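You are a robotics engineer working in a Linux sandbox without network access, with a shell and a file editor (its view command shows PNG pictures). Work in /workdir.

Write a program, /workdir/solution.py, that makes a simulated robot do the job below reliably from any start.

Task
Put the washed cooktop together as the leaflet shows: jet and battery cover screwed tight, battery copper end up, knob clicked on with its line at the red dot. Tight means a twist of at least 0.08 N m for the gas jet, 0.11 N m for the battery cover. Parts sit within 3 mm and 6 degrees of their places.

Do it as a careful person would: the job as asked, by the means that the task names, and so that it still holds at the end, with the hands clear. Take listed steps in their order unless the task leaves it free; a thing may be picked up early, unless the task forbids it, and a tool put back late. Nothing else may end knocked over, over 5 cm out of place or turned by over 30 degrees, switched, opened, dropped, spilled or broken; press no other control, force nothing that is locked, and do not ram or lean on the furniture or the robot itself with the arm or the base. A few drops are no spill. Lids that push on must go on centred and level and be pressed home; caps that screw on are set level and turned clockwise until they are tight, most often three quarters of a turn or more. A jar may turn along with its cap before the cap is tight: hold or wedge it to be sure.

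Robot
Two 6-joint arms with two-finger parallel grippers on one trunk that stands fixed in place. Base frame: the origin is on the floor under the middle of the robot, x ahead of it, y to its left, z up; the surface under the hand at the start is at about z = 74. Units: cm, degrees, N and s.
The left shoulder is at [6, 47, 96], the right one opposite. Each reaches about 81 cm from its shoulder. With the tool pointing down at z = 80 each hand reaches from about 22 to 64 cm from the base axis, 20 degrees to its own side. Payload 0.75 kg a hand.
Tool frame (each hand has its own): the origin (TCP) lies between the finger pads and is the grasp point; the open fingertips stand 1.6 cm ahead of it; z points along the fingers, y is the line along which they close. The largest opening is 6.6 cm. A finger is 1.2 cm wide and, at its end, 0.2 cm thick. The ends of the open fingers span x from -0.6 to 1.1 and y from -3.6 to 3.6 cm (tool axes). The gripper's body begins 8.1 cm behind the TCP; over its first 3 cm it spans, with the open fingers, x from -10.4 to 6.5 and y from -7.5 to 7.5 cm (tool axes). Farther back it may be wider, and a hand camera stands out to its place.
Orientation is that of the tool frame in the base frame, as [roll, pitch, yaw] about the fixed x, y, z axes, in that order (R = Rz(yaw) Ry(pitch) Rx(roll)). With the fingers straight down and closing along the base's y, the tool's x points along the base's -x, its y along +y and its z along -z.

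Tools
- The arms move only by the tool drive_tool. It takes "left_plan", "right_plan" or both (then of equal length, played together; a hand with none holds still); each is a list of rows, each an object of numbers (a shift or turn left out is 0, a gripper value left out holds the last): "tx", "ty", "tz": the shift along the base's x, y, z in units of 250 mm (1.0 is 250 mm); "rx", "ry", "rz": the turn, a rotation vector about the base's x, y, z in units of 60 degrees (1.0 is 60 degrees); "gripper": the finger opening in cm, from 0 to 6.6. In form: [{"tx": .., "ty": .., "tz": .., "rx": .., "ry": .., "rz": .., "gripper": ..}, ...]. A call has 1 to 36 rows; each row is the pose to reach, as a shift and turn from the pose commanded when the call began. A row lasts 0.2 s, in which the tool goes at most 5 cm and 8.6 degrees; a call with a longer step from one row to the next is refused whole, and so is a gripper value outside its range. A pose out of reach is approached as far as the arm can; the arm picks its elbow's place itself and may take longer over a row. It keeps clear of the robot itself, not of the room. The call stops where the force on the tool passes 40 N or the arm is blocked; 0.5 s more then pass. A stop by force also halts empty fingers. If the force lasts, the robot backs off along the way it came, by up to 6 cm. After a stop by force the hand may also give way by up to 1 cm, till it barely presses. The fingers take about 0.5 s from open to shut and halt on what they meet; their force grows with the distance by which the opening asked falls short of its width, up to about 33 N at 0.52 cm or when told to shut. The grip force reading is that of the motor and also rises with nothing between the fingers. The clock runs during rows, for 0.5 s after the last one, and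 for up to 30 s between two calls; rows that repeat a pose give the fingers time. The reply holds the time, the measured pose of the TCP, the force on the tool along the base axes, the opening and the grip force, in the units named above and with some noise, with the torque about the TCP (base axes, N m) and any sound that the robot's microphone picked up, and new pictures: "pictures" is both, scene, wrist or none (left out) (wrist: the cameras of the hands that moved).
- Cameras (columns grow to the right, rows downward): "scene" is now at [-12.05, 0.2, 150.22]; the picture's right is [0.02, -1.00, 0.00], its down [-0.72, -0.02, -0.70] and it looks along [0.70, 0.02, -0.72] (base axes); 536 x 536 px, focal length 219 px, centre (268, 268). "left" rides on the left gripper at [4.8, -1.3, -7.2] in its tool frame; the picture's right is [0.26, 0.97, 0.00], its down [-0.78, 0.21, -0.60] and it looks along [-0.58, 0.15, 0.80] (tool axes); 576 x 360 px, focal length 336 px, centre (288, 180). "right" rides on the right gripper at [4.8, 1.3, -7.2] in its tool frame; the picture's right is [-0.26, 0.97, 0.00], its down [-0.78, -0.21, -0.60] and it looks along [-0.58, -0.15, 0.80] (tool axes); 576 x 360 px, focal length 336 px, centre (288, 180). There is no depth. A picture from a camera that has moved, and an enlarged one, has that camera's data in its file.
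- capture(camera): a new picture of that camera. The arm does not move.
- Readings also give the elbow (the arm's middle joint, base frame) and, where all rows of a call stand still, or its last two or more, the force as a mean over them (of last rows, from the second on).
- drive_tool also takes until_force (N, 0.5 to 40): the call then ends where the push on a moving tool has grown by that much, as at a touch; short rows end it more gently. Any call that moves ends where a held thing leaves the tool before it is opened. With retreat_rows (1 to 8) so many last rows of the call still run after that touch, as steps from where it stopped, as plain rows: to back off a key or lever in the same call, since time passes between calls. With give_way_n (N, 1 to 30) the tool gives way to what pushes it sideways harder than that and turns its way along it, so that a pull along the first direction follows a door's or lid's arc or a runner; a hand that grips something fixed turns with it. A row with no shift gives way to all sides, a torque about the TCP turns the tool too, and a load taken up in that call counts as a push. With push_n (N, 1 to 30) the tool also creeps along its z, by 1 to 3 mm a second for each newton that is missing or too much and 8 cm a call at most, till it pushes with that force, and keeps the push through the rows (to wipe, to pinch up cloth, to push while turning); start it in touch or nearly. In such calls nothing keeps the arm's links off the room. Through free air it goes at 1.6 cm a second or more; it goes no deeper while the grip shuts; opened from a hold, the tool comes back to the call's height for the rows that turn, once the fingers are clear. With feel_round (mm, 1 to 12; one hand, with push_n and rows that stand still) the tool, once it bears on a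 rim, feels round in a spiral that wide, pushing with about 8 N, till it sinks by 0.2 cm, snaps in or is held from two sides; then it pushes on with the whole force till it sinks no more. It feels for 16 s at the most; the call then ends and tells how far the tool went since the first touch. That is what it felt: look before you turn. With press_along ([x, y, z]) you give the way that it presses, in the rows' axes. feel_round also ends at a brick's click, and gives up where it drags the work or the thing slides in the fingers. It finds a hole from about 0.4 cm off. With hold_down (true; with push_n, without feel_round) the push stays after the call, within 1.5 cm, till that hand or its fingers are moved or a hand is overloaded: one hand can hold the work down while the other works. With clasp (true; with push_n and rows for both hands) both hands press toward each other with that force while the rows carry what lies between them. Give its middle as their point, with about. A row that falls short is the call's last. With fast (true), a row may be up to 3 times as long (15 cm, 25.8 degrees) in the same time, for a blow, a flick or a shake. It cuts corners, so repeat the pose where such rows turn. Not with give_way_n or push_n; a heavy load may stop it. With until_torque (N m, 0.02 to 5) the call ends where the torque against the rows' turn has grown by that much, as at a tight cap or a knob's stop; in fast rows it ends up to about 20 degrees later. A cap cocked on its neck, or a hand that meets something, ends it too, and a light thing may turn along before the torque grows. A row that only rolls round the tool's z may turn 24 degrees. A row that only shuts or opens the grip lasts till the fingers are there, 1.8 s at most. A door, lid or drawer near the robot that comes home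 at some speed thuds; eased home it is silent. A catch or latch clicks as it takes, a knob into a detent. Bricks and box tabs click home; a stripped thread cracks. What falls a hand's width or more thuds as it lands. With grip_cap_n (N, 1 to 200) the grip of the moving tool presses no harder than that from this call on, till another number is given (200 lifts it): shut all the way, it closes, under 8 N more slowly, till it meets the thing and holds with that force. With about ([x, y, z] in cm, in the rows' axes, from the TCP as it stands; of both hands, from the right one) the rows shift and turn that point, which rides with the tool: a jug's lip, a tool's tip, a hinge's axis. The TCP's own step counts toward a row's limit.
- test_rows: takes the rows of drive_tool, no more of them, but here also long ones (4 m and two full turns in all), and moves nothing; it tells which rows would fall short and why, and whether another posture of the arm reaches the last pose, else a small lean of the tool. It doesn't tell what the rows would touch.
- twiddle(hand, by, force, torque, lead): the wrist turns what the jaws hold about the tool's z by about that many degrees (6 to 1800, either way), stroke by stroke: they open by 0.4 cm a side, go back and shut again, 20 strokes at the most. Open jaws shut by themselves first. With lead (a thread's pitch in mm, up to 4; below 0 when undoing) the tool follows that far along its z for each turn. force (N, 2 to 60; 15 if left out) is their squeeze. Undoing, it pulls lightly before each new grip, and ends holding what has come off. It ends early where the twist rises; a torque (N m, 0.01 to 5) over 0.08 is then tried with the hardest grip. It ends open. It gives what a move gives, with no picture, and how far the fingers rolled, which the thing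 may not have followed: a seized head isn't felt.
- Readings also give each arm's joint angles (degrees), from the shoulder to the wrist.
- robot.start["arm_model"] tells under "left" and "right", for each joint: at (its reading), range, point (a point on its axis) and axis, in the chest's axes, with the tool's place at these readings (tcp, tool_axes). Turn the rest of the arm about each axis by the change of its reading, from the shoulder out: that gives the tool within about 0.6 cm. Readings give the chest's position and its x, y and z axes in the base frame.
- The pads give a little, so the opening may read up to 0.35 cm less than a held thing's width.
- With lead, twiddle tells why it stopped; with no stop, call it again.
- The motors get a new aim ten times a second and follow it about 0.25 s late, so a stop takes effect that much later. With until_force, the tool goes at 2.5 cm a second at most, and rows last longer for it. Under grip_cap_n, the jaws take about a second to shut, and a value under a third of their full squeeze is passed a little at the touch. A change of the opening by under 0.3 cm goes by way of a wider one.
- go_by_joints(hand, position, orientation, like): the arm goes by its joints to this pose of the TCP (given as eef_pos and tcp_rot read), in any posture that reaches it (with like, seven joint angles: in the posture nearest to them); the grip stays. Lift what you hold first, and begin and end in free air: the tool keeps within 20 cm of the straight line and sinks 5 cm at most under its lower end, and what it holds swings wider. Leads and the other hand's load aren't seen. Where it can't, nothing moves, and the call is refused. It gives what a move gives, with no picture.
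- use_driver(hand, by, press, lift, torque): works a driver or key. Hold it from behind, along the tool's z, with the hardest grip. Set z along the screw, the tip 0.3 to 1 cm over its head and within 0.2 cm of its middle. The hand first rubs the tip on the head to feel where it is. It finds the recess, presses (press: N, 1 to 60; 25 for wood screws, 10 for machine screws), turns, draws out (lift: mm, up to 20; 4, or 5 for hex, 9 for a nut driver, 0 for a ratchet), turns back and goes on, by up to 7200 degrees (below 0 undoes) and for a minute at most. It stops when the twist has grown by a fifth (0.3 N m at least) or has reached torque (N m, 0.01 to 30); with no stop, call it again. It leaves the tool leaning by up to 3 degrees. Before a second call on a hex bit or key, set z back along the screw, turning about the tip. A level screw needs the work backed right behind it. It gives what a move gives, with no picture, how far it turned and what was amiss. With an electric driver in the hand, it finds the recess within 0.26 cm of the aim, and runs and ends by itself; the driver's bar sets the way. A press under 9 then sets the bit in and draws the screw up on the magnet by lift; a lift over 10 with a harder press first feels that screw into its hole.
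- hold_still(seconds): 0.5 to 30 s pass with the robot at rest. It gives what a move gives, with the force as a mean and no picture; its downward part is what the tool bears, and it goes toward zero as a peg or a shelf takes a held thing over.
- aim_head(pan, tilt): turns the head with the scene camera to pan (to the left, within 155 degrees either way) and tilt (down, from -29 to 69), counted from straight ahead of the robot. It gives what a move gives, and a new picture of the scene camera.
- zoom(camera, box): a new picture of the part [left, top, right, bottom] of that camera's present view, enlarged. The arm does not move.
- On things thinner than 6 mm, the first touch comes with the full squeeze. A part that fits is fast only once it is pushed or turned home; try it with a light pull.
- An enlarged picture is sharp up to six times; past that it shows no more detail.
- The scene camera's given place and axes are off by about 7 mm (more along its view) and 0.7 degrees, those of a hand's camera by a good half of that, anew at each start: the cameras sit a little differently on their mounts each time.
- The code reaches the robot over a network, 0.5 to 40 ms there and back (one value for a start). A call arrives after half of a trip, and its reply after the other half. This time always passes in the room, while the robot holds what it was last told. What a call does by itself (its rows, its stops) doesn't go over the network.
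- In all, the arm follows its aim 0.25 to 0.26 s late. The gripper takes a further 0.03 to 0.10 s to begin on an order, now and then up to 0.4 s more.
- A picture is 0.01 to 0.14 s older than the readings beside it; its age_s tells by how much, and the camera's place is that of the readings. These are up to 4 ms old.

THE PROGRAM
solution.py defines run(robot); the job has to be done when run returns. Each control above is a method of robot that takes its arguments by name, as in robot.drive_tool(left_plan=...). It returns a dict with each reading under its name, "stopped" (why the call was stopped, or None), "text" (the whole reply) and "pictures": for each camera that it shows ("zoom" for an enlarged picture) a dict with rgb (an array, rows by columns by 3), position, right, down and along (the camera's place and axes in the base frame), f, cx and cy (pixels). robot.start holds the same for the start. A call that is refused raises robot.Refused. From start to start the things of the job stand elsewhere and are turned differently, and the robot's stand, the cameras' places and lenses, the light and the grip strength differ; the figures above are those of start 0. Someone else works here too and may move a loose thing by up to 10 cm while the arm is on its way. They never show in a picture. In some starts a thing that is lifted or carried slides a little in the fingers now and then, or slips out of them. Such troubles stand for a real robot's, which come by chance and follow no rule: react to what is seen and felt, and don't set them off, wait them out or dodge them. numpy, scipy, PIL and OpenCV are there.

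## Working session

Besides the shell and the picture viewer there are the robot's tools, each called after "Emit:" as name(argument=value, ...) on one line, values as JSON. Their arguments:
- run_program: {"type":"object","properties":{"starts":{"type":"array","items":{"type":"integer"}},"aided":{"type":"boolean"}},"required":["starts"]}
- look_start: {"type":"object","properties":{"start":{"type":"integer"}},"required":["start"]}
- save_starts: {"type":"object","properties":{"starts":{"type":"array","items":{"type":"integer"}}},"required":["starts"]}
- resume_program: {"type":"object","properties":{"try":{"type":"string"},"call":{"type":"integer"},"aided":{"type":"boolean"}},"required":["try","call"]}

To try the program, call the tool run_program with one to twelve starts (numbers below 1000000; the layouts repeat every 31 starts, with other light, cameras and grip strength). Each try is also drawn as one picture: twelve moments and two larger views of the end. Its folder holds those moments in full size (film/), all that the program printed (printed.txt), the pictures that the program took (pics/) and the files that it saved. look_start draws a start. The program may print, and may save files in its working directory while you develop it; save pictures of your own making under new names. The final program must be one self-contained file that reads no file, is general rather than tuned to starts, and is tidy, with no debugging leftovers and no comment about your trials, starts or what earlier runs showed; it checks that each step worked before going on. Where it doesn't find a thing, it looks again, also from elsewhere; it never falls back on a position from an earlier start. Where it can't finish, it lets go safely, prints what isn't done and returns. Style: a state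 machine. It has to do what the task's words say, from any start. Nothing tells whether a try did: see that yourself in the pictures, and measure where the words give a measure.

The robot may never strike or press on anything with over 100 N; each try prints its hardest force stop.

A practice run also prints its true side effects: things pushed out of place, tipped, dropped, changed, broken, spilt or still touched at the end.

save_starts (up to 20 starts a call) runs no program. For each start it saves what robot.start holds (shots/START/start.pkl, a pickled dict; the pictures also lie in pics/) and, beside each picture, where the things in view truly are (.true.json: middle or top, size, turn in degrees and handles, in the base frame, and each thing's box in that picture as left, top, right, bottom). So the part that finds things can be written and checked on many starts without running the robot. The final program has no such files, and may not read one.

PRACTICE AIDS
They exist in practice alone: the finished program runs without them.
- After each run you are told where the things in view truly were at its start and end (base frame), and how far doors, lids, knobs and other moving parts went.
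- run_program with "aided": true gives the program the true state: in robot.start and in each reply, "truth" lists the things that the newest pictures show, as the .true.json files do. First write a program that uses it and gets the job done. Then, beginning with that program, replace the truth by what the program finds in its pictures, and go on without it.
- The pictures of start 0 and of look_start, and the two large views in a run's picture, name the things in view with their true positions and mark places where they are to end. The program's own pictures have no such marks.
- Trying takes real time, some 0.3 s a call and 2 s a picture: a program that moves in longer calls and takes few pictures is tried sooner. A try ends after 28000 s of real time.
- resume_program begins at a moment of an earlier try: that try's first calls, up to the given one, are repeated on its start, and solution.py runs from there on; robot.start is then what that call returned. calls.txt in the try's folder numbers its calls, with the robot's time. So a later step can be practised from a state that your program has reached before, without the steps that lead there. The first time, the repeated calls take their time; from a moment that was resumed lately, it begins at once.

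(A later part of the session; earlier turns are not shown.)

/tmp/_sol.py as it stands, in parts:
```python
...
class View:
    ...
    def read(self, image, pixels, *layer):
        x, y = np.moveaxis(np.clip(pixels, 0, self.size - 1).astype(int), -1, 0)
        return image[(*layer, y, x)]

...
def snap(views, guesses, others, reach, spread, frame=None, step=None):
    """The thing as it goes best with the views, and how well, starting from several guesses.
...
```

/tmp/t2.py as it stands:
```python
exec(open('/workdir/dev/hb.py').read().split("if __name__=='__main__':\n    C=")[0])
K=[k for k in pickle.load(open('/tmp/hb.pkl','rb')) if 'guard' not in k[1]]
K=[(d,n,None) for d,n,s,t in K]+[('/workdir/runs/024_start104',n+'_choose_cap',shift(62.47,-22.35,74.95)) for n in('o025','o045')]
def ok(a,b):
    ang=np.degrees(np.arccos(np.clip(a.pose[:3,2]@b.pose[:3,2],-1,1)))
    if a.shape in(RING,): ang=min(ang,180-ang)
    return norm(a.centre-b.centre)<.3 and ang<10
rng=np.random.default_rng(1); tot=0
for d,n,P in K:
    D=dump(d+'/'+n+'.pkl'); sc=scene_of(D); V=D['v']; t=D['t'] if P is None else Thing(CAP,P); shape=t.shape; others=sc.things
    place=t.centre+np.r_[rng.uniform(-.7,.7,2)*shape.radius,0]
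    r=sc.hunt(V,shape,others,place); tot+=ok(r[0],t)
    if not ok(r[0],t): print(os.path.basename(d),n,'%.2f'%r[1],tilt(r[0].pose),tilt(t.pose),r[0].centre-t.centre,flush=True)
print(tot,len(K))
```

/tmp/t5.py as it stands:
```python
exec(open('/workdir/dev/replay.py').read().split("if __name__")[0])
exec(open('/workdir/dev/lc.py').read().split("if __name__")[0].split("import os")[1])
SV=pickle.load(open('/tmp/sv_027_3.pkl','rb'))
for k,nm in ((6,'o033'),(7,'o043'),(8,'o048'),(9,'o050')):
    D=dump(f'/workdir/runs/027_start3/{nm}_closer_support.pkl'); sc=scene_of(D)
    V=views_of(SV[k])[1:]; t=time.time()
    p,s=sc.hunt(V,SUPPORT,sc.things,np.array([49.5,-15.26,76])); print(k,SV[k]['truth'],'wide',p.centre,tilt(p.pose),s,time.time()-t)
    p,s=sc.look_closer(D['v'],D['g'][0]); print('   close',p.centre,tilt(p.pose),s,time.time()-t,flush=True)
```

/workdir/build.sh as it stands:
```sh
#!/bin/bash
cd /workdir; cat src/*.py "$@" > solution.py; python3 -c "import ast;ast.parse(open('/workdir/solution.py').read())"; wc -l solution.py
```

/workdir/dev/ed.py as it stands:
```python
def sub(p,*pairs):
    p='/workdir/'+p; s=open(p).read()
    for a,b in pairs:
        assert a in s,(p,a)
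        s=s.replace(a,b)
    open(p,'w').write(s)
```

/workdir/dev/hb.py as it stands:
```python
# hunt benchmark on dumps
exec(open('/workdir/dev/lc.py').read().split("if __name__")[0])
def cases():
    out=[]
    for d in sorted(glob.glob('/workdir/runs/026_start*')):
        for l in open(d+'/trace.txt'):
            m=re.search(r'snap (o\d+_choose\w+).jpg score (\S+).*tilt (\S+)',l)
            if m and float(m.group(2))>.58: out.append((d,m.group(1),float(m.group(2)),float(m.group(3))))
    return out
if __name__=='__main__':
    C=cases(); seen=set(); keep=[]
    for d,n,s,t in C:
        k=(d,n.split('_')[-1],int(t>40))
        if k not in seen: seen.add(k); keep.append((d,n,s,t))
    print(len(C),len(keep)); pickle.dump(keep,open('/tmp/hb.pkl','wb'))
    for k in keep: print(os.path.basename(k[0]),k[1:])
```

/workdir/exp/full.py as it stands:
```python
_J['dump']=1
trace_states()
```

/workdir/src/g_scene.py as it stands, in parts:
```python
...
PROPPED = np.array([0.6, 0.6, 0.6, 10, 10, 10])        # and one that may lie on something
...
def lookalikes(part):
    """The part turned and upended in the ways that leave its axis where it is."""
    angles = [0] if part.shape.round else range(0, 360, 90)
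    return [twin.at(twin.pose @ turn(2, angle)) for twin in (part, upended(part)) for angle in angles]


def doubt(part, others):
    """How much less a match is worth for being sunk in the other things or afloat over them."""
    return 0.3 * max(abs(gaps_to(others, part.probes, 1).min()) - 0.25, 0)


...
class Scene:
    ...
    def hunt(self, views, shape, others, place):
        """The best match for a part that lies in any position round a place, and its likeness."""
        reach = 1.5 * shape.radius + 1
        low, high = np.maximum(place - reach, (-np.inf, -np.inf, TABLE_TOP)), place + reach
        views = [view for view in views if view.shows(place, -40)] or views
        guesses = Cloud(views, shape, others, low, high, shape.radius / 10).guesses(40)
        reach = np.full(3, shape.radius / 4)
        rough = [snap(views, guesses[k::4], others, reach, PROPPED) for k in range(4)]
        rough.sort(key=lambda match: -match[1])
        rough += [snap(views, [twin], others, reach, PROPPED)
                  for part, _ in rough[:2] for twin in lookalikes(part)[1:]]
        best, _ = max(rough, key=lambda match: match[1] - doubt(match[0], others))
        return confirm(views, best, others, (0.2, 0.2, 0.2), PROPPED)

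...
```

```bash
cd /workdir && cat > /tmp/e.py <<'EOF'
exec(open('/workdir/dev/ed.py').read())
sub('src/g_scene.py',
('''        rough.sort(key=lambda match: -match[1])
        rough += [snap(views, [twin], others, reach, PROPPED)
                  for part, _ in rough[:2] for twin in lookalikes(part)[1:]]
''','''        rough += [snap(views, [twin], others, reach, PROPPED)
                  for part, _ in rough for twin in lookalikes(part)[1:] if doubt(twin, others) < 0.5]
'''))
EOF
python3 /tmp/e.py; python3 /tmp/t5.py > /tmp/o0.txt 2>&1 &
cd /workdir; python3 /tmp/t2.py; wait; cat /tmp/o0.txt
```

```text
026_start0 o001_choose_support 0.25 159.1850027028989 1.4891335883672598 [ 6.45 -0.37  1.48]
026_start16 o048_choose_crown 0.34 89.81414706998022 179.46052725519738 [-0.23  0.01 -0.38]
026_start2 o009_choose_knob 0.38 140.04334698143737 0.7594970945153103 [-0.41 -0.18 -0.37]
026_start20 o003_choose_jet 0.64 179.08779475813458 1.0080547695981654 [-0.    0.01 -0.44]
026_start20 o016_choose_cup 0.41 16.811450570301858 0.12264504304255469 [ 0.14 -0.45  0.48]
026_start3 o001_choose_support 0.49 80.68149379483381 0.7054088846186115 [1.46 7.39 0.04]
026_start7 o001_choose_support 0.44 82.36624875366269 0.23346840535185692 [ 3.92 -6.12 -0.4 ]
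026_start7 o014_choose_support 0.34 163.56155121157283 61.707837934299924 [-1.55  2.    3.04]
20 28
6 [('pan support fi', [47.6, -13.0, 78.8], 23), ('pan support fi', [55.9, 18.7, 74.9], 90)] wide [ 47.67 -12.71  78.94] 23.09292768992225 0.6760795530408595 15.186564207077026
   close [ 47.77 -12.66  78.79] 23.01324483858974 0.6139746884187204 33.82947897911072
7 [('pan support fi', [47.6, -13.0, 78.8], 23)] wide [ 47.71 -12.47  78.81] 20.604732124231717 0.6185464797506447 12.787537813186646
   close [ 49.88 -14.69  80.06] 157.12126022006822 0.35298229154580385 29.092976331710815
8 [('pan support fi', [47.6, -13.0, 78.8], 23)] wide [ 50.26 -15.23  78.71] 156.75563031017276 0.42941880710045055 14.670881032943726
   close [ 47.74 -12.66  78.83] 22.965814286065346 0.6053812739681594 33.507994413375854
9 [('pan support fi', [47.6, -13.0, 78.8], 23)] wide [ 47.16 -12.54  78.58] 15.087954206901216 0.5129146988713862 16.664584159851074
   close [ 50.24 -13.72  77.18] 87.72271770412532 0.277824611512834 33.76271915435791
```

```bash
cd /workdir && python3 dev/lint.py && ./build.sh exp/trace.py exp/full.py && cp -r src /tmp/src_028
```

```text
undefined set()
unused ['align', 'check', 'click', 'hand_over', 'insert', 'put_down', 'recover', 'start_thread', 'tighten']
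self attrs missing set()
2461 solution.py
```

Emit:
run_program(starts=[114,115,116,117,118,119,120,121,122,123,124,125])

```text
start 114: the program ran to its end; ended at 1741 s after 1033 calls; force stops 0; side effects: none; picture: runs/028_start114/film.png
truly, at the start (base frame, cm): single-burner cooktop middle [42.1, -1.5, 78.3], turned -90.0 degrees; drip guard middle [51.1, 36.9, 75.2], turned -162.0 degrees; burner cup middle [38.7, 22.2, 76.3], turned -77.0 degrees; flame ring middle [54.1, 19.9, 75.1], turned 81.0 degrees; burner crown middle [29.8, 21.5, 75.9], turned 103.0 degrees; burner cap middle [49.2, -51.4, 74.9], turned 88.0 degrees; pan support finger middle [29.1, -25.1, 78.6], turned -90.0 degrees; pan support finger middle [35.1, -25.1, 78.6], turned -90.0 degrees; pan support finger middle [41.1, -25.1, 78.6], turned -90.0 degrees; pan support finger middle [29.1, -38.1, 78.6], turned -90.0 degrees; pan support finger middle [35.1, -38.1, 78.6], turned -90.0 degrees; igniter battery middle [39.4, -45.3, 76.9], turned 30.0 degrees; gas jet middle [69.1, -40.8, 75.0], turned 134.0 degrees; battery cover middle [29.6, 33.0, 75.7], turned 126.0 degrees; gas knob middle [52.9, -36.9, 75.8], turned -38.0 degrees; cream parts tray middle [39.6, -32.0, 75.7], turned -90.0 degrees
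truly, at the end (base frame, cm): single-burner cooktop middle [41.9, -1.7, 78.3], turned -91.0 degrees; drip guard middle [44.5, -1.6, 81.6], turned 125.0 degrees; burner cup middle [44.4, -1.7, 82.7], turned -135.0 degrees; flame ring middle [44.4, -1.7, 84.7], turned 40.0 degrees; burner crown middle [44.5, -1.7, 85.3], turned -79.0 degrees; burner cap middle [44.5, -1.7, 87.0], turned 108.0 degrees; pan support finger middle [51.5, -1.8, 84.9], turned -1.0 degrees; pan support finger middle [46.6, -8.4, 84.9], turned -73.0 degrees; pan support finger middle [38.8, -5.8, 84.9], turned -145.0 degrees; pan support finger middle [46.7, 4.9, 84.9], turned 71.0 degrees; pan support finger middle [38.9, 2.4, 84.9], turned 143.0 degrees; battery cover middle [30.2, 5.6, 82.2], turned -134.0 degrees; gas knob middle [30.4, -8.4, 82.2], turned -90.0 degrees; cream parts tray middle [39.6, -32.0, 75.7], turned -90.0 degrees; cream parts tray middle [42.7, 31.4, 74.8], turned -96.0 degrees

start 115: the program ran to its end; ended at 1791 s after 1037 calls; force stops 0; side effects: none; picture: runs/028_start115/film.png
truly, at the start (base frame, cm): single-burner cooktop middle [45.6, -1.2, 78.3], turned -89.0 degrees; drip guard middle [50.6, 34.5, 75.2], turned -90.0 degrees; burner cup middle [37.7, 19.8, 76.3], turned 0.0 degrees; flame ring middle [48.9, 21.2, 75.1], turned -1.0 degrees; burner crown middle [36.5, 38.4, 75.9], turned -107.0 degrees; burner cap middle [46.1, -31.5, 75.3], turned -178.0 degrees; pan support finger middle [33.1, -24.6, 78.6], turned -91.0 degrees; pan support finger middle [39.1, -24.7, 78.6], turned -91.0 degrees; pan support finger middle [45.1, -24.8, 78.6], turned -91.0 degrees; pan support finger middle [32.9, -37.6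, 78.6], turned -91.0 degrees; pan support finger middle [38.9, -37.7, 78.6], turned -91.0 degrees; igniter battery middle [43.2, -44.1, 76.9], turned -36.0 degrees; gas jet middle [65.8, -40.9, 75.0], turned -74.0 degrees; battery cover middle [44.2, 49.1, 75.3], turned -24.0 degrees; gas knob middle [56.2, -31.1, 75.8], turned 15.0 degrees; cream parts tray middle [43.5, -31.6, 75.7], turned -91.0 degrees
truly, at the end (base frame, cm): single-burner cooktop middle [45.5, -1.3, 78.3], turned -89.0 degrees; drip guard middle [48.1, -1.2, 81.6], turned -164.0 degrees; burner cup middle [48.0, -1.2, 82.7], turned 70.0 degrees; flame ring middle [48.0, -1.2, 84.7], turned 10.0 degrees; burner crown middle [48.0, -1.2, 85.3], turned 15.0 degrees; burner cap middle [48.0, -1.2, 87.0], turned 112.0 degrees; pan support finger middle [42.3, 2.8, 84.9], turned 145.0 degrees; pan support finger middle [55.0, -1.0, 84.9], turned 1.0 degrees; pan support finger middle [42.5, -5.4, 84.9], turned -143.0 degrees; pan support finger middle [50.3, -7.8, 84.9], turned -71.0 degrees; pan support finger middle [50.1, 5.5, 84.9], turned 73.0 degrees; battery cover middle [33.6, 5.7, 82.2], turned 0.0 degrees; gas knob middle [34.2, -8.3, 82.2], turned -89.0 degrees; cream parts tray middle [43.5, -31.6, 75.7], turned -91.0 degrees; cream parts tray middle [44.6, 29.0, 74.8], turned -90.0 degrees

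start 116: the program ran to its end; ended at 1774 s after 1051 calls; force stops 0; side effects: none; picture: runs/028_start116/film.png
truly, at the start (base frame, cm): single-burner cooktop middle [47.1, -1.5, 78.3], turned -90.0 degrees; drip guard middle [50.6, 34.5, 75.2], turned -90.0 degrees; burner cup middle [35.8, 16.4, 76.3], turned 145.0 degrees; flame ring middle [56.6, 19.2, 75.1], turned -148.0 degrees; burner crown middle [46.0, 23.1, 75.9], turned 164.0 degrees; burner cap middle [33.4, -45.8, 75.4], turned 2.0 degrees; pan support finger middle [34.1, -25.1, 78.6], turned -90.0 degrees; pan support finger middle [40.1, -25.1, 78.6], turned -90.0 degrees; pan support finger middle [46.1, -25.1, 78.6], turned -90.0 degrees; pan support finger middle [34.1, -38.1, 78.6], turned -90.0 degrees; pan support finger middle [40.1, -38.1, 78.6], turned -90.0 degrees; igniter battery middle [49.7, -43.1, 76.9], turned 5.0 degrees; gas jet middle [48.5, -53.9, 75.0], turned 80.0 degrees; battery cover middle [39.2, 30.4, 75.7], turned -150.0 degrees; gas knob middle [56.2, -29.7, 75.8], turned 59.0 degrees; cream parts tray middle [44.6, -32.0, 75.7], turned -90.0 degrees
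truly, at the end (base frame, cm): single-burner cooktop middle [47.0, -1.4, 78.3], turned -91.0 degrees; drip guard middle [49.5, -1.3, 81.6], turned 142.0 degrees; burner cup middle [49.5, -1.4, 82.7], turned -128.0 degrees; flame ring middle [49.5, -1.3, 84.7], turned 152.0 degrees; burner crown middle [49.5, -1.3, 85.3], turned 106.0 degrees; burner cap middle [49.5, -1.3, 87.0], turned -30.0 degrees; pan support finger middle [44.0, 2.8, 84.9], turned 143.0 degrees; pan support finger middle [56.5, -1.4, 84.9], turned -1.0 degrees; pan support finger middle [43.9, -5.4, 84.9], turned -145.0 degrees; pan support finger middle [51.6, -8.0, 84.9], turned -73.0 degrees; pan support finger middle [51.8, 5.2, 84.9], turned 71.0 degrees; battery cover middle [35.3, 6.0, 82.2], turned -124.0 degrees; gas knob middle [35.5, -8.0, 82.2], turned -91.0 degrees; cream parts tray middle [44.5, -32.1, 75.7], turned -90.0 degrees; cream parts tray middle [44.6, 29.0, 74.8], turned -90.0 degrees
align: the drip guard has shifted in the hand
pick: the left arm was stopped: stopped in row 8 (left hand): the held thing left the tool; the commanded pose is now the measured one
hand_over: the right arm was stopped: stopped in row 1 (right hand): the held thing left the tool; the commanded pose is now the measured one

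start 117: the program ran to its end; ended at 1799 s after 1046 calls; force stops 0; side effects: none; picture: runs/028_start117/film.png
truly, at the start (base frame, cm): single-burner cooktop middle [42.1, -1.5, 78.3], turned -90.0 degrees; drip guard middle [44.4, 34.4, 75.2], turned 4.0 degrees; burner cup middle [32.5, 46.8, 75.9], turned 6.0 degrees; flame ring middle [46.5, 18.8, 75.1], turned 168.0 degrees; burner crown middle [29.3, 31.1, 75.9], turned -123.0 degrees; burner cap middle [65.9, -28.8, 74.9], turned -5.0 degrees; pan support finger middle [29.1, -25.1, 78.6], turned -90.0 degrees; pan support finger middle [35.1, -25.1, 78.6], turned -90.0 degrees; pan support finger middle [41.1, -25.1, 78.6], turned -90.0 degrees; pan support finger middle [29.1, -38.1, 78.6], turned -90.0 degrees; pan support finger middle [35.1, -38.1, 78.6], turned -90.0 degrees; igniter battery middle [37.9, -36.0, 76.9], turned -49.0 degrees; gas jet middle [45.9, -51.6, 75.0], turned -105.0 degrees; battery cover middle [28.6, 37.3, 75.7], turned 60.0 degrees; gas knob middle [45.8, -29.5, 75.8], turned -139.0 degrees; cream parts tray middle [39.6, -32.0, 75.7], turned -90.0 degrees
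truly, at the end (base frame, cm): single-burner cooktop middle [41.9, -1.6, 78.3], turned -91.0 degrees; drip guard middle [44.4, -1.7, 81.6], turned -116.0 degrees; burner cup middle [44.4, -1.7, 82.7], turned 93.0 degrees; flame ring middle [44.4, -1.8, 84.7], turned 156.0 degrees; burner crown middle [44.4, -1.8, 85.3], turned 7.0 degrees; burner cap middle [44.3, -1.8, 87.0], turned 27.0 degrees; pan support finger middle [51.4, -1.7, 84.9], turned -1.0 degrees; pan support finger middle [46.5, -8.3, 84.9], turned -73.0 degrees; pan support finger middle [38.7, -5.7, 84.9], turned -145.0 degrees; pan support finger middle [46.7, 4.9, 84.9], turned 71.0 degrees; pan support finger middle [38.9, 2.5, 84.9], turned 143.0 degrees; battery cover middle [30.2, 5.7, 82.2], turned 164.0 degrees; gas knob middle [30.3, -8.3, 82.2], turned -90.0 degrees; cream parts tray middle [39.6, -32.0, 75.7], turned -90.0 degrees; cream parts tray middle [41.2, 29.2, 74.8], turned -88.0 degrees
align: the drip guard has shifted in the hand

start 118: the program ran to its end; ended at 1693 s after 1016 calls; force stops 0; side effects: none; picture: runs/028_start118/film.png
truly, at the start (base frame, cm): single-burner cooktop middle [45.5, -1.0, 78.3], turned -89.0 degrees; drip guard middle [52.2, 40.6, 75.2], turned 99.0 degrees; burner cup middle [35.1, 19.8, 76.3], turned 136.0 degrees; flame ring middle [50.7, 24.4, 75.1], turned -62.0 degrees; burner crown middle [34.6, 31.8, 75.9], turned 51.0 degrees; burner cap middle [51.2, -42.0, 75.3], turned 55.0 degrees; pan support finger middle [34.1, -25.1, 78.6], turned -90.0 degrees; pan support finger middle [40.1, -25.1, 78.6], turned -90.0 degrees; pan support finger middle [46.1, -25.1, 78.6], turned -90.0 degrees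; pan support finger middle [34.1, -38.1, 78.6], turned -90.0 degrees; pan support finger middle [40.1, -38.1, 78.6], turned -90.0 degrees; igniter battery middle [44.7, -37.7, 76.9], turned 149.0 degrees; gas jet middle [52.2, -55.7, 75.0], turned -35.0 degrees; battery cover middle [40.5, 39.0, 75.7], turned -156.0 degrees; gas knob middle [70.2, -31.4, 75.4], turned 130.0 degrees; cream parts tray middle [44.6, -32.0, 75.7], turned -90.0 degrees
truly, at the end (base frame, cm): single-burner cooktop middle [45.5, -0.9, 78.3], turned -89.0 degrees; drip guard middle [48.0, -0.7, 81.6], turned 15.0 degrees; burner cup middle [48.0, -0.8, 82.7], turned -146.0 degrees; flame ring middle [47.9, -0.9, 84.7], turned -51.0 degrees; burner crown middle [48.0, -0.7, 85.3], turned -176.0 degrees; burner cap middle [48.0, -0.8, 87.0], turned 25.0 degrees; pan support finger middle [42.5, -5.0, 84.9], turned -143.0 degrees; pan support finger middle [55.0, -0.7, 84.9], turned 1.0 degrees; pan support finger middle [42.4, 3.2, 84.9], turned 145.0 degrees; pan support finger middle [50.3, -7.4, 84.9], turned -71.0 degrees; pan support finger middle [50.1, 5.8, 84.9], turned 73.0 degrees; battery cover middle [33.7, 6.2, 82.2], turned -144.0 degrees; gas knob middle [34.1, -7.8, 82.2], turned -89.0 degrees; cream parts tray middle [44.6, -32.0, 75.7], turned -90.0 degrees; cream parts tray middle [46.7, 31.8, 74.8], turned -84.0 degrees

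start 119: the program did not end by itself; ended at 717 s after 387 calls; force stops 0; side effects: none; picture: runs/028_start119/film.png
truly, at the start (base frame, cm): single-burner cooktop middle [51.7, -2.0, 78.3], turned -88.0 degrees; drip guard middle [61.7, 35.4, 75.2], turned -17.0 degrees; burner cup middle [51.7, 17.2, 76.3], turned 56.0 degrees; flame ring middle [61.6, 19.9, 75.1], turned -92.0 degrees; burner crown middle [46.4, 39.2, 75.9], turned 1.0 degrees; burner cap middle [61.4, -29.4, 75.3], turned 5.0 degrees; pan support finger middle [39.1, -25.1, 78.6], turned -90.0 degrees; pan support finger middle [45.1, -25.1, 78.6], turned -90.0 degrees; pan support finger middle [51.1, -25.1, 78.6], turned -90.0 degrees; pan support finger middle [39.1, -38.1, 78.6], turned -90.0 degrees; pan support finger middle [45.1, -38.1, 78.6], turned -90.0 degrees; igniter battery middle [52.0, -43.2, 76.9], turned -73.0 degrees; gas jet middle [70.6, -44.1, 75.0], turned 180.0 degrees; battery cover middle [36.6, 48.5, 75.3], turned 116.0 degrees; gas knob middle [69.7, -38.6, 75.4], turned 51.0 degrees; cream parts tray middle [49.6, -32.0, 75.7], turned -90.0 degrees
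truly, at the end (base frame, cm): single-burner cooktop middle [51.7, -2.0, 78.3], turned -88.0 degrees; drip guard middle [54.1, -1.9, 81.6], turned -114.0 degrees; burner cup middle [54.2, -1.9, 82.7], turned 97.0 degrees; flame ring middle [61.5, 19.8, 75.1], turned -94.0 degrees; burner crown middle [46.4, 39.2, 75.9], turned 1.0 degrees; burner cap middle [61.4, -29.4, 75.3], turned 5.0 degrees; pan support finger middle [39.1, -25.1, 78.6], turned -90.0 degrees; pan support finger middle [45.1, -25.1, 78.6], turned -90.0 degrees; pan support finger middle [51.1, -25.1, 78.6], turned -90.0 degrees; pan support finger middle [39.1, -38.1, 78.6], turned -90.0 degrees; pan support finger middle [45.1, -38.1, 78.6], turned -90.0 degrees; igniter battery middle [52.0, -43.2, 76.9], turned -73.0 degrees; battery cover middle [36.6, 48.5, 75.3], turned 116.0 degrees; gas knob middle [69.7, -38.6, 75.4], turned 51.0 degrees; cream parts tray middle [53.0, 29.4, 74.8], turned -92.0 degrees; cooktop leaflet middle [84.9, -6.8, 87.3], turned -85.0 degrees
pick: the left arm was stopped: stopped in row 8 (left hand): the held thing left the tool; the commanded pose is now the measured one

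start 120: the program ran to its end; ended at 1783 s after 1087 calls; force stops 0; side effects: none; picture: runs/028_start120/film.png
truly, at the start (base frame, cm): single-burner cooktop middle [50.5, -1.3, 78.3], turned -92.0 degrees; drip guard middle [58.0, 37.3, 75.2], turned -74.0 degrees; burner cup middle [38.8, 19.2, 76.3], turned 147.0 degrees; flame ring middle [48.2, 20.4, 75.1], turned 31.0 degrees; burner crown middle [43.0, 36.1, 75.9], turned -140.0 degrees; burner cap middle [67.2, -18.9, 75.0], turned 76.0 degrees; pan support finger middle [39.1, -25.1, 78.6], turned -90.0 degrees; pan support finger middle [45.1, -25.1, 78.6], turned -90.0 degrees; pan support finger middle [51.1, -25.1, 78.6], turned -90.0 degrees; pan support finger middle [39.1, -38.1, 78.6], turned -90.0 degrees; pan support finger middle [45.1, -38.1, 78.6], turned -90.0 degrees; igniter battery middle [52.4, -46.2, 76.9], turned 139.0 degrees; gas jet middle [55.8, -43.9, 75.4], turned 95.0 degrees; battery cover middle [42.9, 42.2, 75.7], turned -125.0 degrees; gas knob middle [55.4, -25.8, 75.8], turned -97.0 degrees; cream parts tray middle [49.6, -32.0, 75.7], turned -90.0 degrees
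truly, at the end (base frame, cm): single-burner cooktop middle [50.5, -1.3, 78.3], turned -92.0 degrees; drip guard middle [53.0, -1.4, 81.6], turned -84.0 degrees; burner cup middle [53.0, -1.4, 82.7], turned -118.0 degrees; flame ring middle [52.9, -1.2, 84.7], turned 90.0 degrees; burner crown middle [52.9, -1.4, 85.3], turned -69.0 degrees; burner cap middle [53.0, -1.4, 87.0], turned 72.0 degrees; pan support finger middle [60.0, -1.7, 84.9], turned -2.0 degrees; pan support finger middle [47.5, 2.9, 84.9], turned 142.0 degrees; pan support finger middle [47.2, -5.3, 84.9], turned -146.0 degrees; pan support finger middle [55.4, 5.2, 84.9], turned 70.0 degrees; pan support finger middle [54.9, -8.1, 84.9], turned -74.0 degrees; battery cover middle [39.0, 6.3, 82.2], turned -103.0 degrees; gas knob middle [38.8, -7.7, 82.2], turned -92.0 degrees; cream parts tray middle [49.5, -32.1, 75.7], turned -90.0 degrees; cream parts tray middle [49.4, 29.9, 74.8], turned -95.0 degrees
insert: the drip guard does not go in

start 121: the program ran to its end; ended at 1907 s after 1120 calls; force stops 0; side effects: none; picture: runs/028_start121/film.png
truly, at the start (base frame, cm): single-burner cooktop middle [52.1, -1.5, 78.3], turned -90.0 degrees; drip guard middle [61.1, 36.9, 75.2], turned -45.0 degrees; burner cup middle [42.3, 23.5, 76.3], turned -134.0 degrees; flame ring middle [54.2, 18.7, 75.1], turned 144.0 degrees; burner crown middle [45.7, 37.8, 75.9], turned -20.0 degrees; burner cap middle [69.0, -29.1, 74.9], turned 56.0 degrees; pan support finger middle [39.1, -25.1, 78.6], turned -90.0 degrees; pan support finger middle [45.1, -25.1, 78.6], turned -90.0 degrees; pan support finger middle [51.1, -25.1, 78.6], turned -90.0 degrees; pan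 support finger middle [39.1, -38.1, 78.6], turned -90.0 degrees; pan support finger middle [45.1, -38.1, 78.6], turned -90.0 degrees; igniter battery middle [50.3, -44.3, 76.9], turned 156.0 degrees; gas jet middle [54.4, -40.5, 75.4], turned 167.0 degrees; gas knob middle [60.6, -30.0, 75.8], turned -179.0 degrees; cream parts tray middle [49.6, -32.0, 75.7], turned -90.0 degrees; cream parts tray middle [51.1, 31.7, 74.8], turned -102.0 degrees
truly, at the end (base frame, cm): single-burner cooktop middle [52.0, -1.5, 78.3], turned -90.0 degrees; drip guard middle [54.6, -1.5, 81.6], turned -123.0 degrees; burner cup middle [54.5, -1.4, 82.7], turned -36.0 degrees; flame ring middle [54.6, -1.5, 84.7], turned 173.0 degrees; burner cap middle [54.4, -1.5, 87.0], turned 77.0 degrees; pan support finger middle [61.5, -1.6, 84.9], turned 0.0 degrees; pan support finger middle [48.9, 2.6, 84.9], turned 144.0 degrees; pan support finger middle [48.9, -5.6, 84.9], turned -144.0 degrees; pan support finger middle [56.7, 5.1, 84.9], turned 72.0 degrees; pan support finger middle [56.7, -8.1, 84.9], turned -72.0 degrees; battery cover middle [40.2, 5.7, 82.2], turned 18.0 degrees; gas knob middle [40.5, -8.3, 82.2], turned -91.0 degrees; cream parts tray middle [49.4, -32.1, 75.7], turned -90.0 degrees; cream parts tray middle [51.1, 31.7, 74.8], turned -102.0 degrees
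insert: the pan support 1 does not go in

start 122: the program ran to its end; ended at 1824 s after 1063 calls; force stops 0; side effects: none; picture: runs/028_start122/film.png
truly, at the start (base frame, cm): single-burner cooktop middle [48.1, -1.5, 78.3], turned -90.0 degrees; drip guard middle [56.9, 37.2, 75.2], turned -16.0 degrees; burner cup middle [48.0, 18.8, 76.3], turned -163.0 degrees; flame ring middle [58.1, 22.8, 75.1], turned 147.0 degrees; burner crown middle [40.9, 29.7, 75.9], turned -49.0 degrees; burner cap middle [41.4, -46.9, 75.3], turned -84.0 degrees; pan support finger middle [37.9, -27.4, 78.6], turned -87.0 degrees; pan support finger middle [43.9, -27.1, 78.6], turned -87.0 degrees; pan support finger middle [49.8, -26.8, 78.6], turned -87.0 degrees; pan support finger middle [38.5, -40.4, 78.6], turned -87.0 degrees; pan support finger middle [44.5, -40.1, 78.6], turned -87.0 degrees; igniter battery middle [51.6, -45.9, 76.9], turned -102.0 degrees; gas jet middle [56.0, -44.6, 75.4], turned -39.0 degrees; battery cover middle [41.7, 49.3, 75.3], turned 73.0 degrees; gas knob middle [70.5, -32.7, 75.4], turned 116.0 degrees; cream parts tray middle [48.7, -33.7, 75.7], turned -87.0 degrees
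truly, at the end (base frame, cm): single-burner cooktop middle [48.0, -1.5, 78.3], turned -90.0 degrees; drip guard middle [50.6, -1.4, 81.6], turned -98.0 degrees; burner cup middle [50.6, -1.5, 82.7], turned 145.0 degrees; flame ring middle [50.5, -1.6, 84.7], turned 129.0 degrees; burner crown middle [50.5, -1.5, 85.3], turned 69.0 degrees; burner cap middle [50.5, -1.5, 87.0], turned -125.0 degrees; pan support finger middle [57.6, -1.5, 84.9], turned 0.0 degrees; pan support finger middle [45.0, 2.6, 84.9], turned 144.0 degrees; pan support finger middle [44.9, -5.6, 84.9], turned -144.0 degrees; pan support finger middle [52.7, 5.1, 84.9], turned 72.0 degrees; pan support finger middle [52.8, -8.1, 84.9], turned -72.0 degrees; battery cover middle [36.3, 5.7, 82.2], turned 47.0 degrees; gas knob middle [36.6, -8.3, 82.2], turned -90.0 degrees; cream parts tray middle [48.4, -33.9, 75.7], turned -87.0 degrees; cream parts tray middle [52.9, 30.5, 74.8], turned -93.0 degrees

start 123: the program ran to its end; ended at 1872 s after 1092 calls; force stops 0; side effects: none; picture: runs/028_start123/film.png
truly, at the start (base frame, cm): single-burner cooktop middle [51.7, -2.1, 78.3], turned -89.0 degrees; drip guard middle [55.6, 34.5, 75.2], turned -90.0 degrees; burner cup middle [42.5, 38.9, 76.3], turned -177.0 degrees; flame ring middle [56.4, 22.2, 75.1], turned -97.0 degrees; burner crown middle [47.1, 23.6, 75.9], turned -161.0 degrees; burner cap middle [69.6, -27.8, 75.3], turned 80.0 degrees; pan support finger middle [42.3, -28.0, 78.6], turned -88.0 degrees; pan support finger middle [48.3, -27.7, 78.6], turned -88.0 degrees; pan support finger middle [54.3, -27.5, 78.6], turned -88.0 degrees; pan support finger middle [42.8, -41.0,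 78.6], turned -88.0 degrees; pan support finger middle [48.8, -40.7, 78.6], turned -88.0 degrees; gas jet middle [60.3, -40.8, 75.4], turned 44.0 degrees; battery cover middle [35.8, 27.5, 75.7], turned -61.0 degrees; gas knob middle [59.3, -31.5, 75.8], turned 100.0 degrees; cream parts tray middle [53.1, -34.4, 75.7], turned -88.0 degrees
truly, at the end (base frame, cm): single-burner cooktop middle [51.6, -2.3, 78.3], turned -90.0 degrees; drip guard middle [54.1, -2.2, 81.6], turned 157.0 degrees; flame ring middle [54.1, -2.2, 84.7], turned -48.0 degrees; burner cap middle [54.1, -2.3, 87.0], turned 136.0 degrees; pan support finger middle [48.5, 1.8, 84.9], turned 144.0 degrees; pan support finger middle [48.5, -6.4, 84.9], turned -144.0 degrees; pan support finger middle [56.2, 4.4, 84.9], turned 72.0 degrees; pan support finger middle [56.3, -8.9, 84.9], turned -72.0 degrees; battery cover middle [39.8, 4.9, 82.2], turned -36.0 degrees; gas knob middle [40.1, -9.1, 82.2], turned -90.0 degrees; cream parts tray middle [52.4, -34.6, 75.7], turned -87.0 degrees; cream parts tray middle [49.6, 29.0, 74.8], turned -90.0 degrees
pick: the gas jet is not where it was

start 124: the program ran to its end; ended at 1767 s after 1056 calls; force stops 0; side effects: none; picture: runs/028_start124/film.png
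truly, at the start (base frame, cm): single-burner cooktop middle [43.1, -1.6, 78.3], turned -91.0 degrees; drip guard middle [45.6, 34.5, 75.2], turned -90.0 degrees; burner cup middle [30.0, 16.5, 76.3], turned 104.0 degrees; flame ring middle [40.2, 21.4, 75.1], turned 156.0 degrees; burner crown middle [27.9, 26.6, 75.9], turned -22.0 degrees; burner cap middle [47.6, -25.3, 75.4], turned -48.0 degrees; pan support finger middle [29.1, -25.1, 78.6], turned -90.0 degrees; pan support finger middle [35.1, -25.1, 78.6], turned -90.0 degrees; pan support finger middle [41.1, -25.1, 78.6], turned -90.0 degrees; pan support finger middle [29.1, -38.1, 78.6], turned -90.0 degrees; pan support finger middle [35.1, -38.1, 78.6], turned -90.0 degrees; igniter battery middle [39.6, -44.3, 76.9], turned -166.0 degrees; gas jet middle [45.4, -43.9, 75.4], turned 144.0 degrees; gas knob middle [48.3, -33.1, 75.8], turned -31.0 degrees; cream parts tray middle [39.6, 29.0, 74.8], turned -90.0 degrees; cream parts tray middle [39.6, -32.0, 75.7], turned -90.0 degrees
truly, at the end (base frame, cm): single-burner cooktop middle [43.1, -1.7, 78.3], turned -91.0 degrees; drip guard middle [45.7, -1.6, 81.6], turned 167.0 degrees; burner cup middle [45.6, -1.7, 82.7], turned 167.0 degrees; flame ring middle [45.6, -1.7, 84.7], turned 98.0 degrees; burner crown middle [45.6, -1.6, 85.3], turned 108.0 degrees; burner cap middle [45.6, -1.7, 87.0], turned 104.0 degrees; pan support finger middle [47.9, 4.9, 84.9], turned 71.0 degrees; pan support finger middle [47.7, -8.4, 84.9], turned -73.0 degrees; pan support finger middle [52.6, -1.8, 84.9], turned -1.0 degrees; pan support finger middle [40.1, 2.5, 84.9], turned 143.0 degrees; pan support finger middle [39.9, -5.7, 84.9], turned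 -145.0 degrees; battery cover middle [31.4, 5.7, 82.2], turned -175.0 degrees; gas knob middle [31.5, -8.3, 82.2], turned -90.0 degrees; cream parts tray middle [39.8, -32.0, 75.7], turned -90.0 degrees; cream parts tray middle [39.6, 29.0, 74.8], turned -90.0 degrees
pick: the gas jet is not where it was

start 125: the program ran to its end; ended at 1915 s after 1159 calls; force stops 0; side effects: none; picture: runs/028_start125/film.png
truly, at the start (base frame, cm): single-burner cooktop middle [52.3, -1.0, 78.3], turned -89.0 degrees; drip guard middle [58.6, 37.3, 75.2], turned -84.0 degrees; burner cup middle [41.0, 25.2, 76.3], turned 179.0 degrees; flame ring middle [50.0, 21.5, 75.1], turned -123.0 degrees; burner crown middle [36.4, 37.8, 75.9], turned 87.0 degrees; burner cap middle [51.8, -17.8, 75.4], turned 104.0 degrees; pan support finger middle [39.1, -25.1, 78.6], turned -90.0 degrees; pan support finger middle [45.1, -25.1, 78.6], turned -90.0 degrees; pan support finger middle [51.1, -25.1, 78.6], turned -90.0 degrees; pan support finger middle [39.1, -38.1, 78.6], turned -90.0 degrees; pan support finger middle [45.1, -38.1, 78.6], turned -90.0 degrees; igniter battery middle [50.6, -45.1, 76.9], turned 1.0 degrees; gas jet middle [45.6, -51.8, 75.0], turned 171.0 degrees; battery cover middle [42.7, 44.2, 75.7], turned 33.0 degrees; gas knob middle [78.0, -34.4, 75.4], turned -44.0 degrees; cream parts tray middle [49.6, -32.0, 75.7], turned -90.0 degrees
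truly, at the end (base frame, cm): single-burner cooktop middle [52.2, -1.1, 78.3], turned -89.0 degrees; drip guard middle [54.7, -1.1, 81.6], turned 166.0 degrees; burner cup middle [54.7, -1.1, 82.7], turned 70.0 degrees; flame ring middle [54.6, -1.1, 84.7], turned -82.0 degrees; burner cap middle [54.7, -1.1, 87.0], turned -146.0 degrees; pan support finger middle [56.8, 5.6, 84.9], turned 73.0 degrees; pan support finger middle [49.1, 3.0, 84.9], turned 145.0 degrees; pan support finger middle [61.7, -1.0, 84.9], turned 1.0 degrees; pan support finger middle [56.9, -7.7, 84.9], turned -71.0 degrees; pan support finger middle [49.1, -5.3, 84.9], turned -143.0 degrees; battery cover middle [40.4, 6.0, 82.2], turned 21.0 degrees; gas knob middle [40.8, -8.0, 82.2], turned -87.0 degrees; cream parts tray middle [49.7, -32.1, 75.7], turned -90.0 degrees; cream parts tray middle [49.4, 31.1, 74.8], turned -96.0 degrees
```

```bash
cd /workdir; ls runs | tail -30; ls runs/028_start119; tail -40 runs/028_start119/printed.txt; tail -30 runs/028_start119/trace.txt
```

```text
025_start113
025_start26
026_start0
026_start16
026_start2
026_start20
026_start3
026_start5
026_start7
026_start9
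027_start0
027_start11
027_start12
027_start16
027_start21
027_start3
027_start5
027_start7
028_start114
028_start115
028_start116
028_start117
028_start118
028_start119
028_start120
028_start121
028_start122
028_start123
028_start124
028_start125
calls.txt
film
film.png
o001_closer_jet.jpg
o001_closer_jet.pkl
o002_pick_jet.jpg
o002_pick_jet.pkl
o003_align_jet.jpg
o003_align_jet.pkl
o004_check_jet.jpg
o004_check_jet.pkl
o005_check_jet.jpg
o005_check_jet.pkl
o006_closer_guard.jpg
o006_closer_guard.pkl
o007_pick_guard.jpg
o007_pick_guard.pkl
o008_align_guard.jpg
o008_align_guard.pkl
o009_align_guard.jpg
o009_align_guard.pkl
o010_check_guard.jpg
o010_check_guard.pkl
o011_closer_cup.jpg
o011_closer_cup.pkl
o012_pick_cup.jpg
o012_pick_cup.pkl
o013_align_cup.jpg
o013_align_cup.pkl
o014_check_cup.jpg
o014_check_cup.pkl
o015_closer_ring.jpg
o015_closer_ring.pkl
o016_pick_ring.jpg
o016_pick_ring.pkl
o017_closer_ring.jpg
o017_closer_ring.pkl
pics
printed.txt
solution.py
trace.txt
pick: the left arm was stopped: stopped in row 8 (left hand): the held thing left the tool; the commanded pose is now the measured one
 655.0   reg 0.87 [-0.    0.03  0.07]
 655.0   reg 0.91 [-0.05  0.08  0.04]
 655.0   snap o014_check_cup.jpg score 0.65 moved [-0.02  0.05 -0.14  0.75  0.34  0.  ] at [54.19 -2.25 82.71] tilt 0.35
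 655.0   misplacement [0.1  0.01 0.35]
 655.0 CHOOSE flame ring
 668.6   snap o015_closer_ring.jpg score 0.69 moved [-0.11 -0.01 -0.03  0.03  0.05 -0.  ] at [61.73 19.5  75.07] tilt 0.05
 668.6 PICK flame ring q2=74 left str0 pinch0 lean35 az-50 cost0.7
 674.1   snap o016_pick_ring.jpg score 0.69 moved [-0.    0.01 -0.01  0.08 -0.05 -0.  ] at [61.72 19.51 75.06] tilt 0.1
 676.2    push [-0.02  0.02 -0.42  0.06  0.42 -0.33] h -5.24 F [-10   4   4] lag [ 0.9  -0.22]
 677.1    push [-0.03  0.01 -0.43 -0.22  0.56 -0.25] h -5.61 F [-10   5   5] lag [ 0.86 -0.22]
 678.1    push [-0.07 -0.03 -0.42 -0.22  0.55 -0.25] h -6.01 F [-8  3  4] lag [ 0.9  -0.28]
 679.0    push [ 0.01  0.05 -0.43 -0.27  0.49 -0.53] h -6.39 F [-10   4   5] lag [ 0.97 -0.3 ]
 679.9    push [-0.02 -0.02 -0.24 -0.31  0.54 -0.57] h -6.62 F [-9  4  6] lag [ 1.   -0.51]
 680.9    push [ 0.02  0.04 -0.26 -0.04  0.76 -0.17] h -6.88 F [-10   5   4] lag [ 0.89 -0.28]
 681.8    push [-0.01  0.03 -0.26 -0.03  0.62 -0.5 ] h -7.16 F [-10   4   4] lag [ 0.84 -0.24]
 682.7    push [ 0.01  0.03 -0.25 -0.03  0.62 -0.43] h -7.4 F [-9  4  5] lag [ 0.92 -0.4 ]
 683.6    push [ 0.02 -0.   -0.18 -0.03  0.61 -0.5 ] h -7.54 F [-10   5   5] lag [ 0.95 -0.45]
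 683.6   advance left -0.03 dt 8.3
 685.3   grip left 0 -> 5.56 33.8 
 687.5   STOP stopped in row 8 (left hand): the held thing left the tool; the commanded pose is now the measured one
 687.5 TROUBLE the left arm was stopped: stopped in row 8 (left hand): the held thing left the tool; the commanded pose is now the measured one
 687.5 RECOVER flame ring
 687.5 SURVEY flame ring
 692.4      search ring 0.69 [61.75 19.48 75.1 ]
 692.4      search ring 0.71 [61.74 19.48 75.1 ]
 692.4   sought ['ring'] () got ['ring'] cpu 1.48
 692.4   found [('support', [38.9, -25.4, 78.6], 0), ('support', [44.9, -25.4, 78.6], 0), ('support', [50.9, -25.4, 78.6], 0), ('support', [38.8, -38.4, 78.6], 0), ('support', [44.8, -38.4, 78.6], 0), ('cap', [61.1, -29.8, 75.3], 0), ('crown', [46.7, 39.0, 75.9], 0), ('knob', [69.4, -39.1, 75.4], 0), ('cover', [37.1, 48.4, 75.3], 0), ('battery', [51.7, -43.5, 76.9], 0), ('ring', [61.7, 19.5, 75.1], 0)] missing [] furn [('tray', [52.9, 28.8]), ('rack_tray', [49.0, -32.2]), ('leaflet', [75.9, -8.0]), ('wall', [70.8, -65.3])]
 692.4 CHOOSE flame ring
 706.5   snap o017_closer_ring.jpg score 0.72 moved [-0.09 -0.04 -0.05 -0.01 -0.11  0.  ] at [61.65 19.44 75.05] tilt 0.11
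 706.5 PICK flame ring q2=75 left str0 pinch0 lean36 az-2 cost0.8
```

```bash
cd /workdir; wc -l src/*.py; free -m
```

```text
   105 src/a_math.py
   186 src/b_shapes.py
   130 src/c_models.py
   297 src/d_vision.py
   312 src/e_arm.py
    49 src/f_calib.py
   300 src/g_scene.py
   382 src/h_plan.py
   590 src/i_job.py
  2351 total
               total        used        free      shared  buff/cache   available
Mem:            3984         376        2910          13         939        3608
Swap:              0           0           0
```

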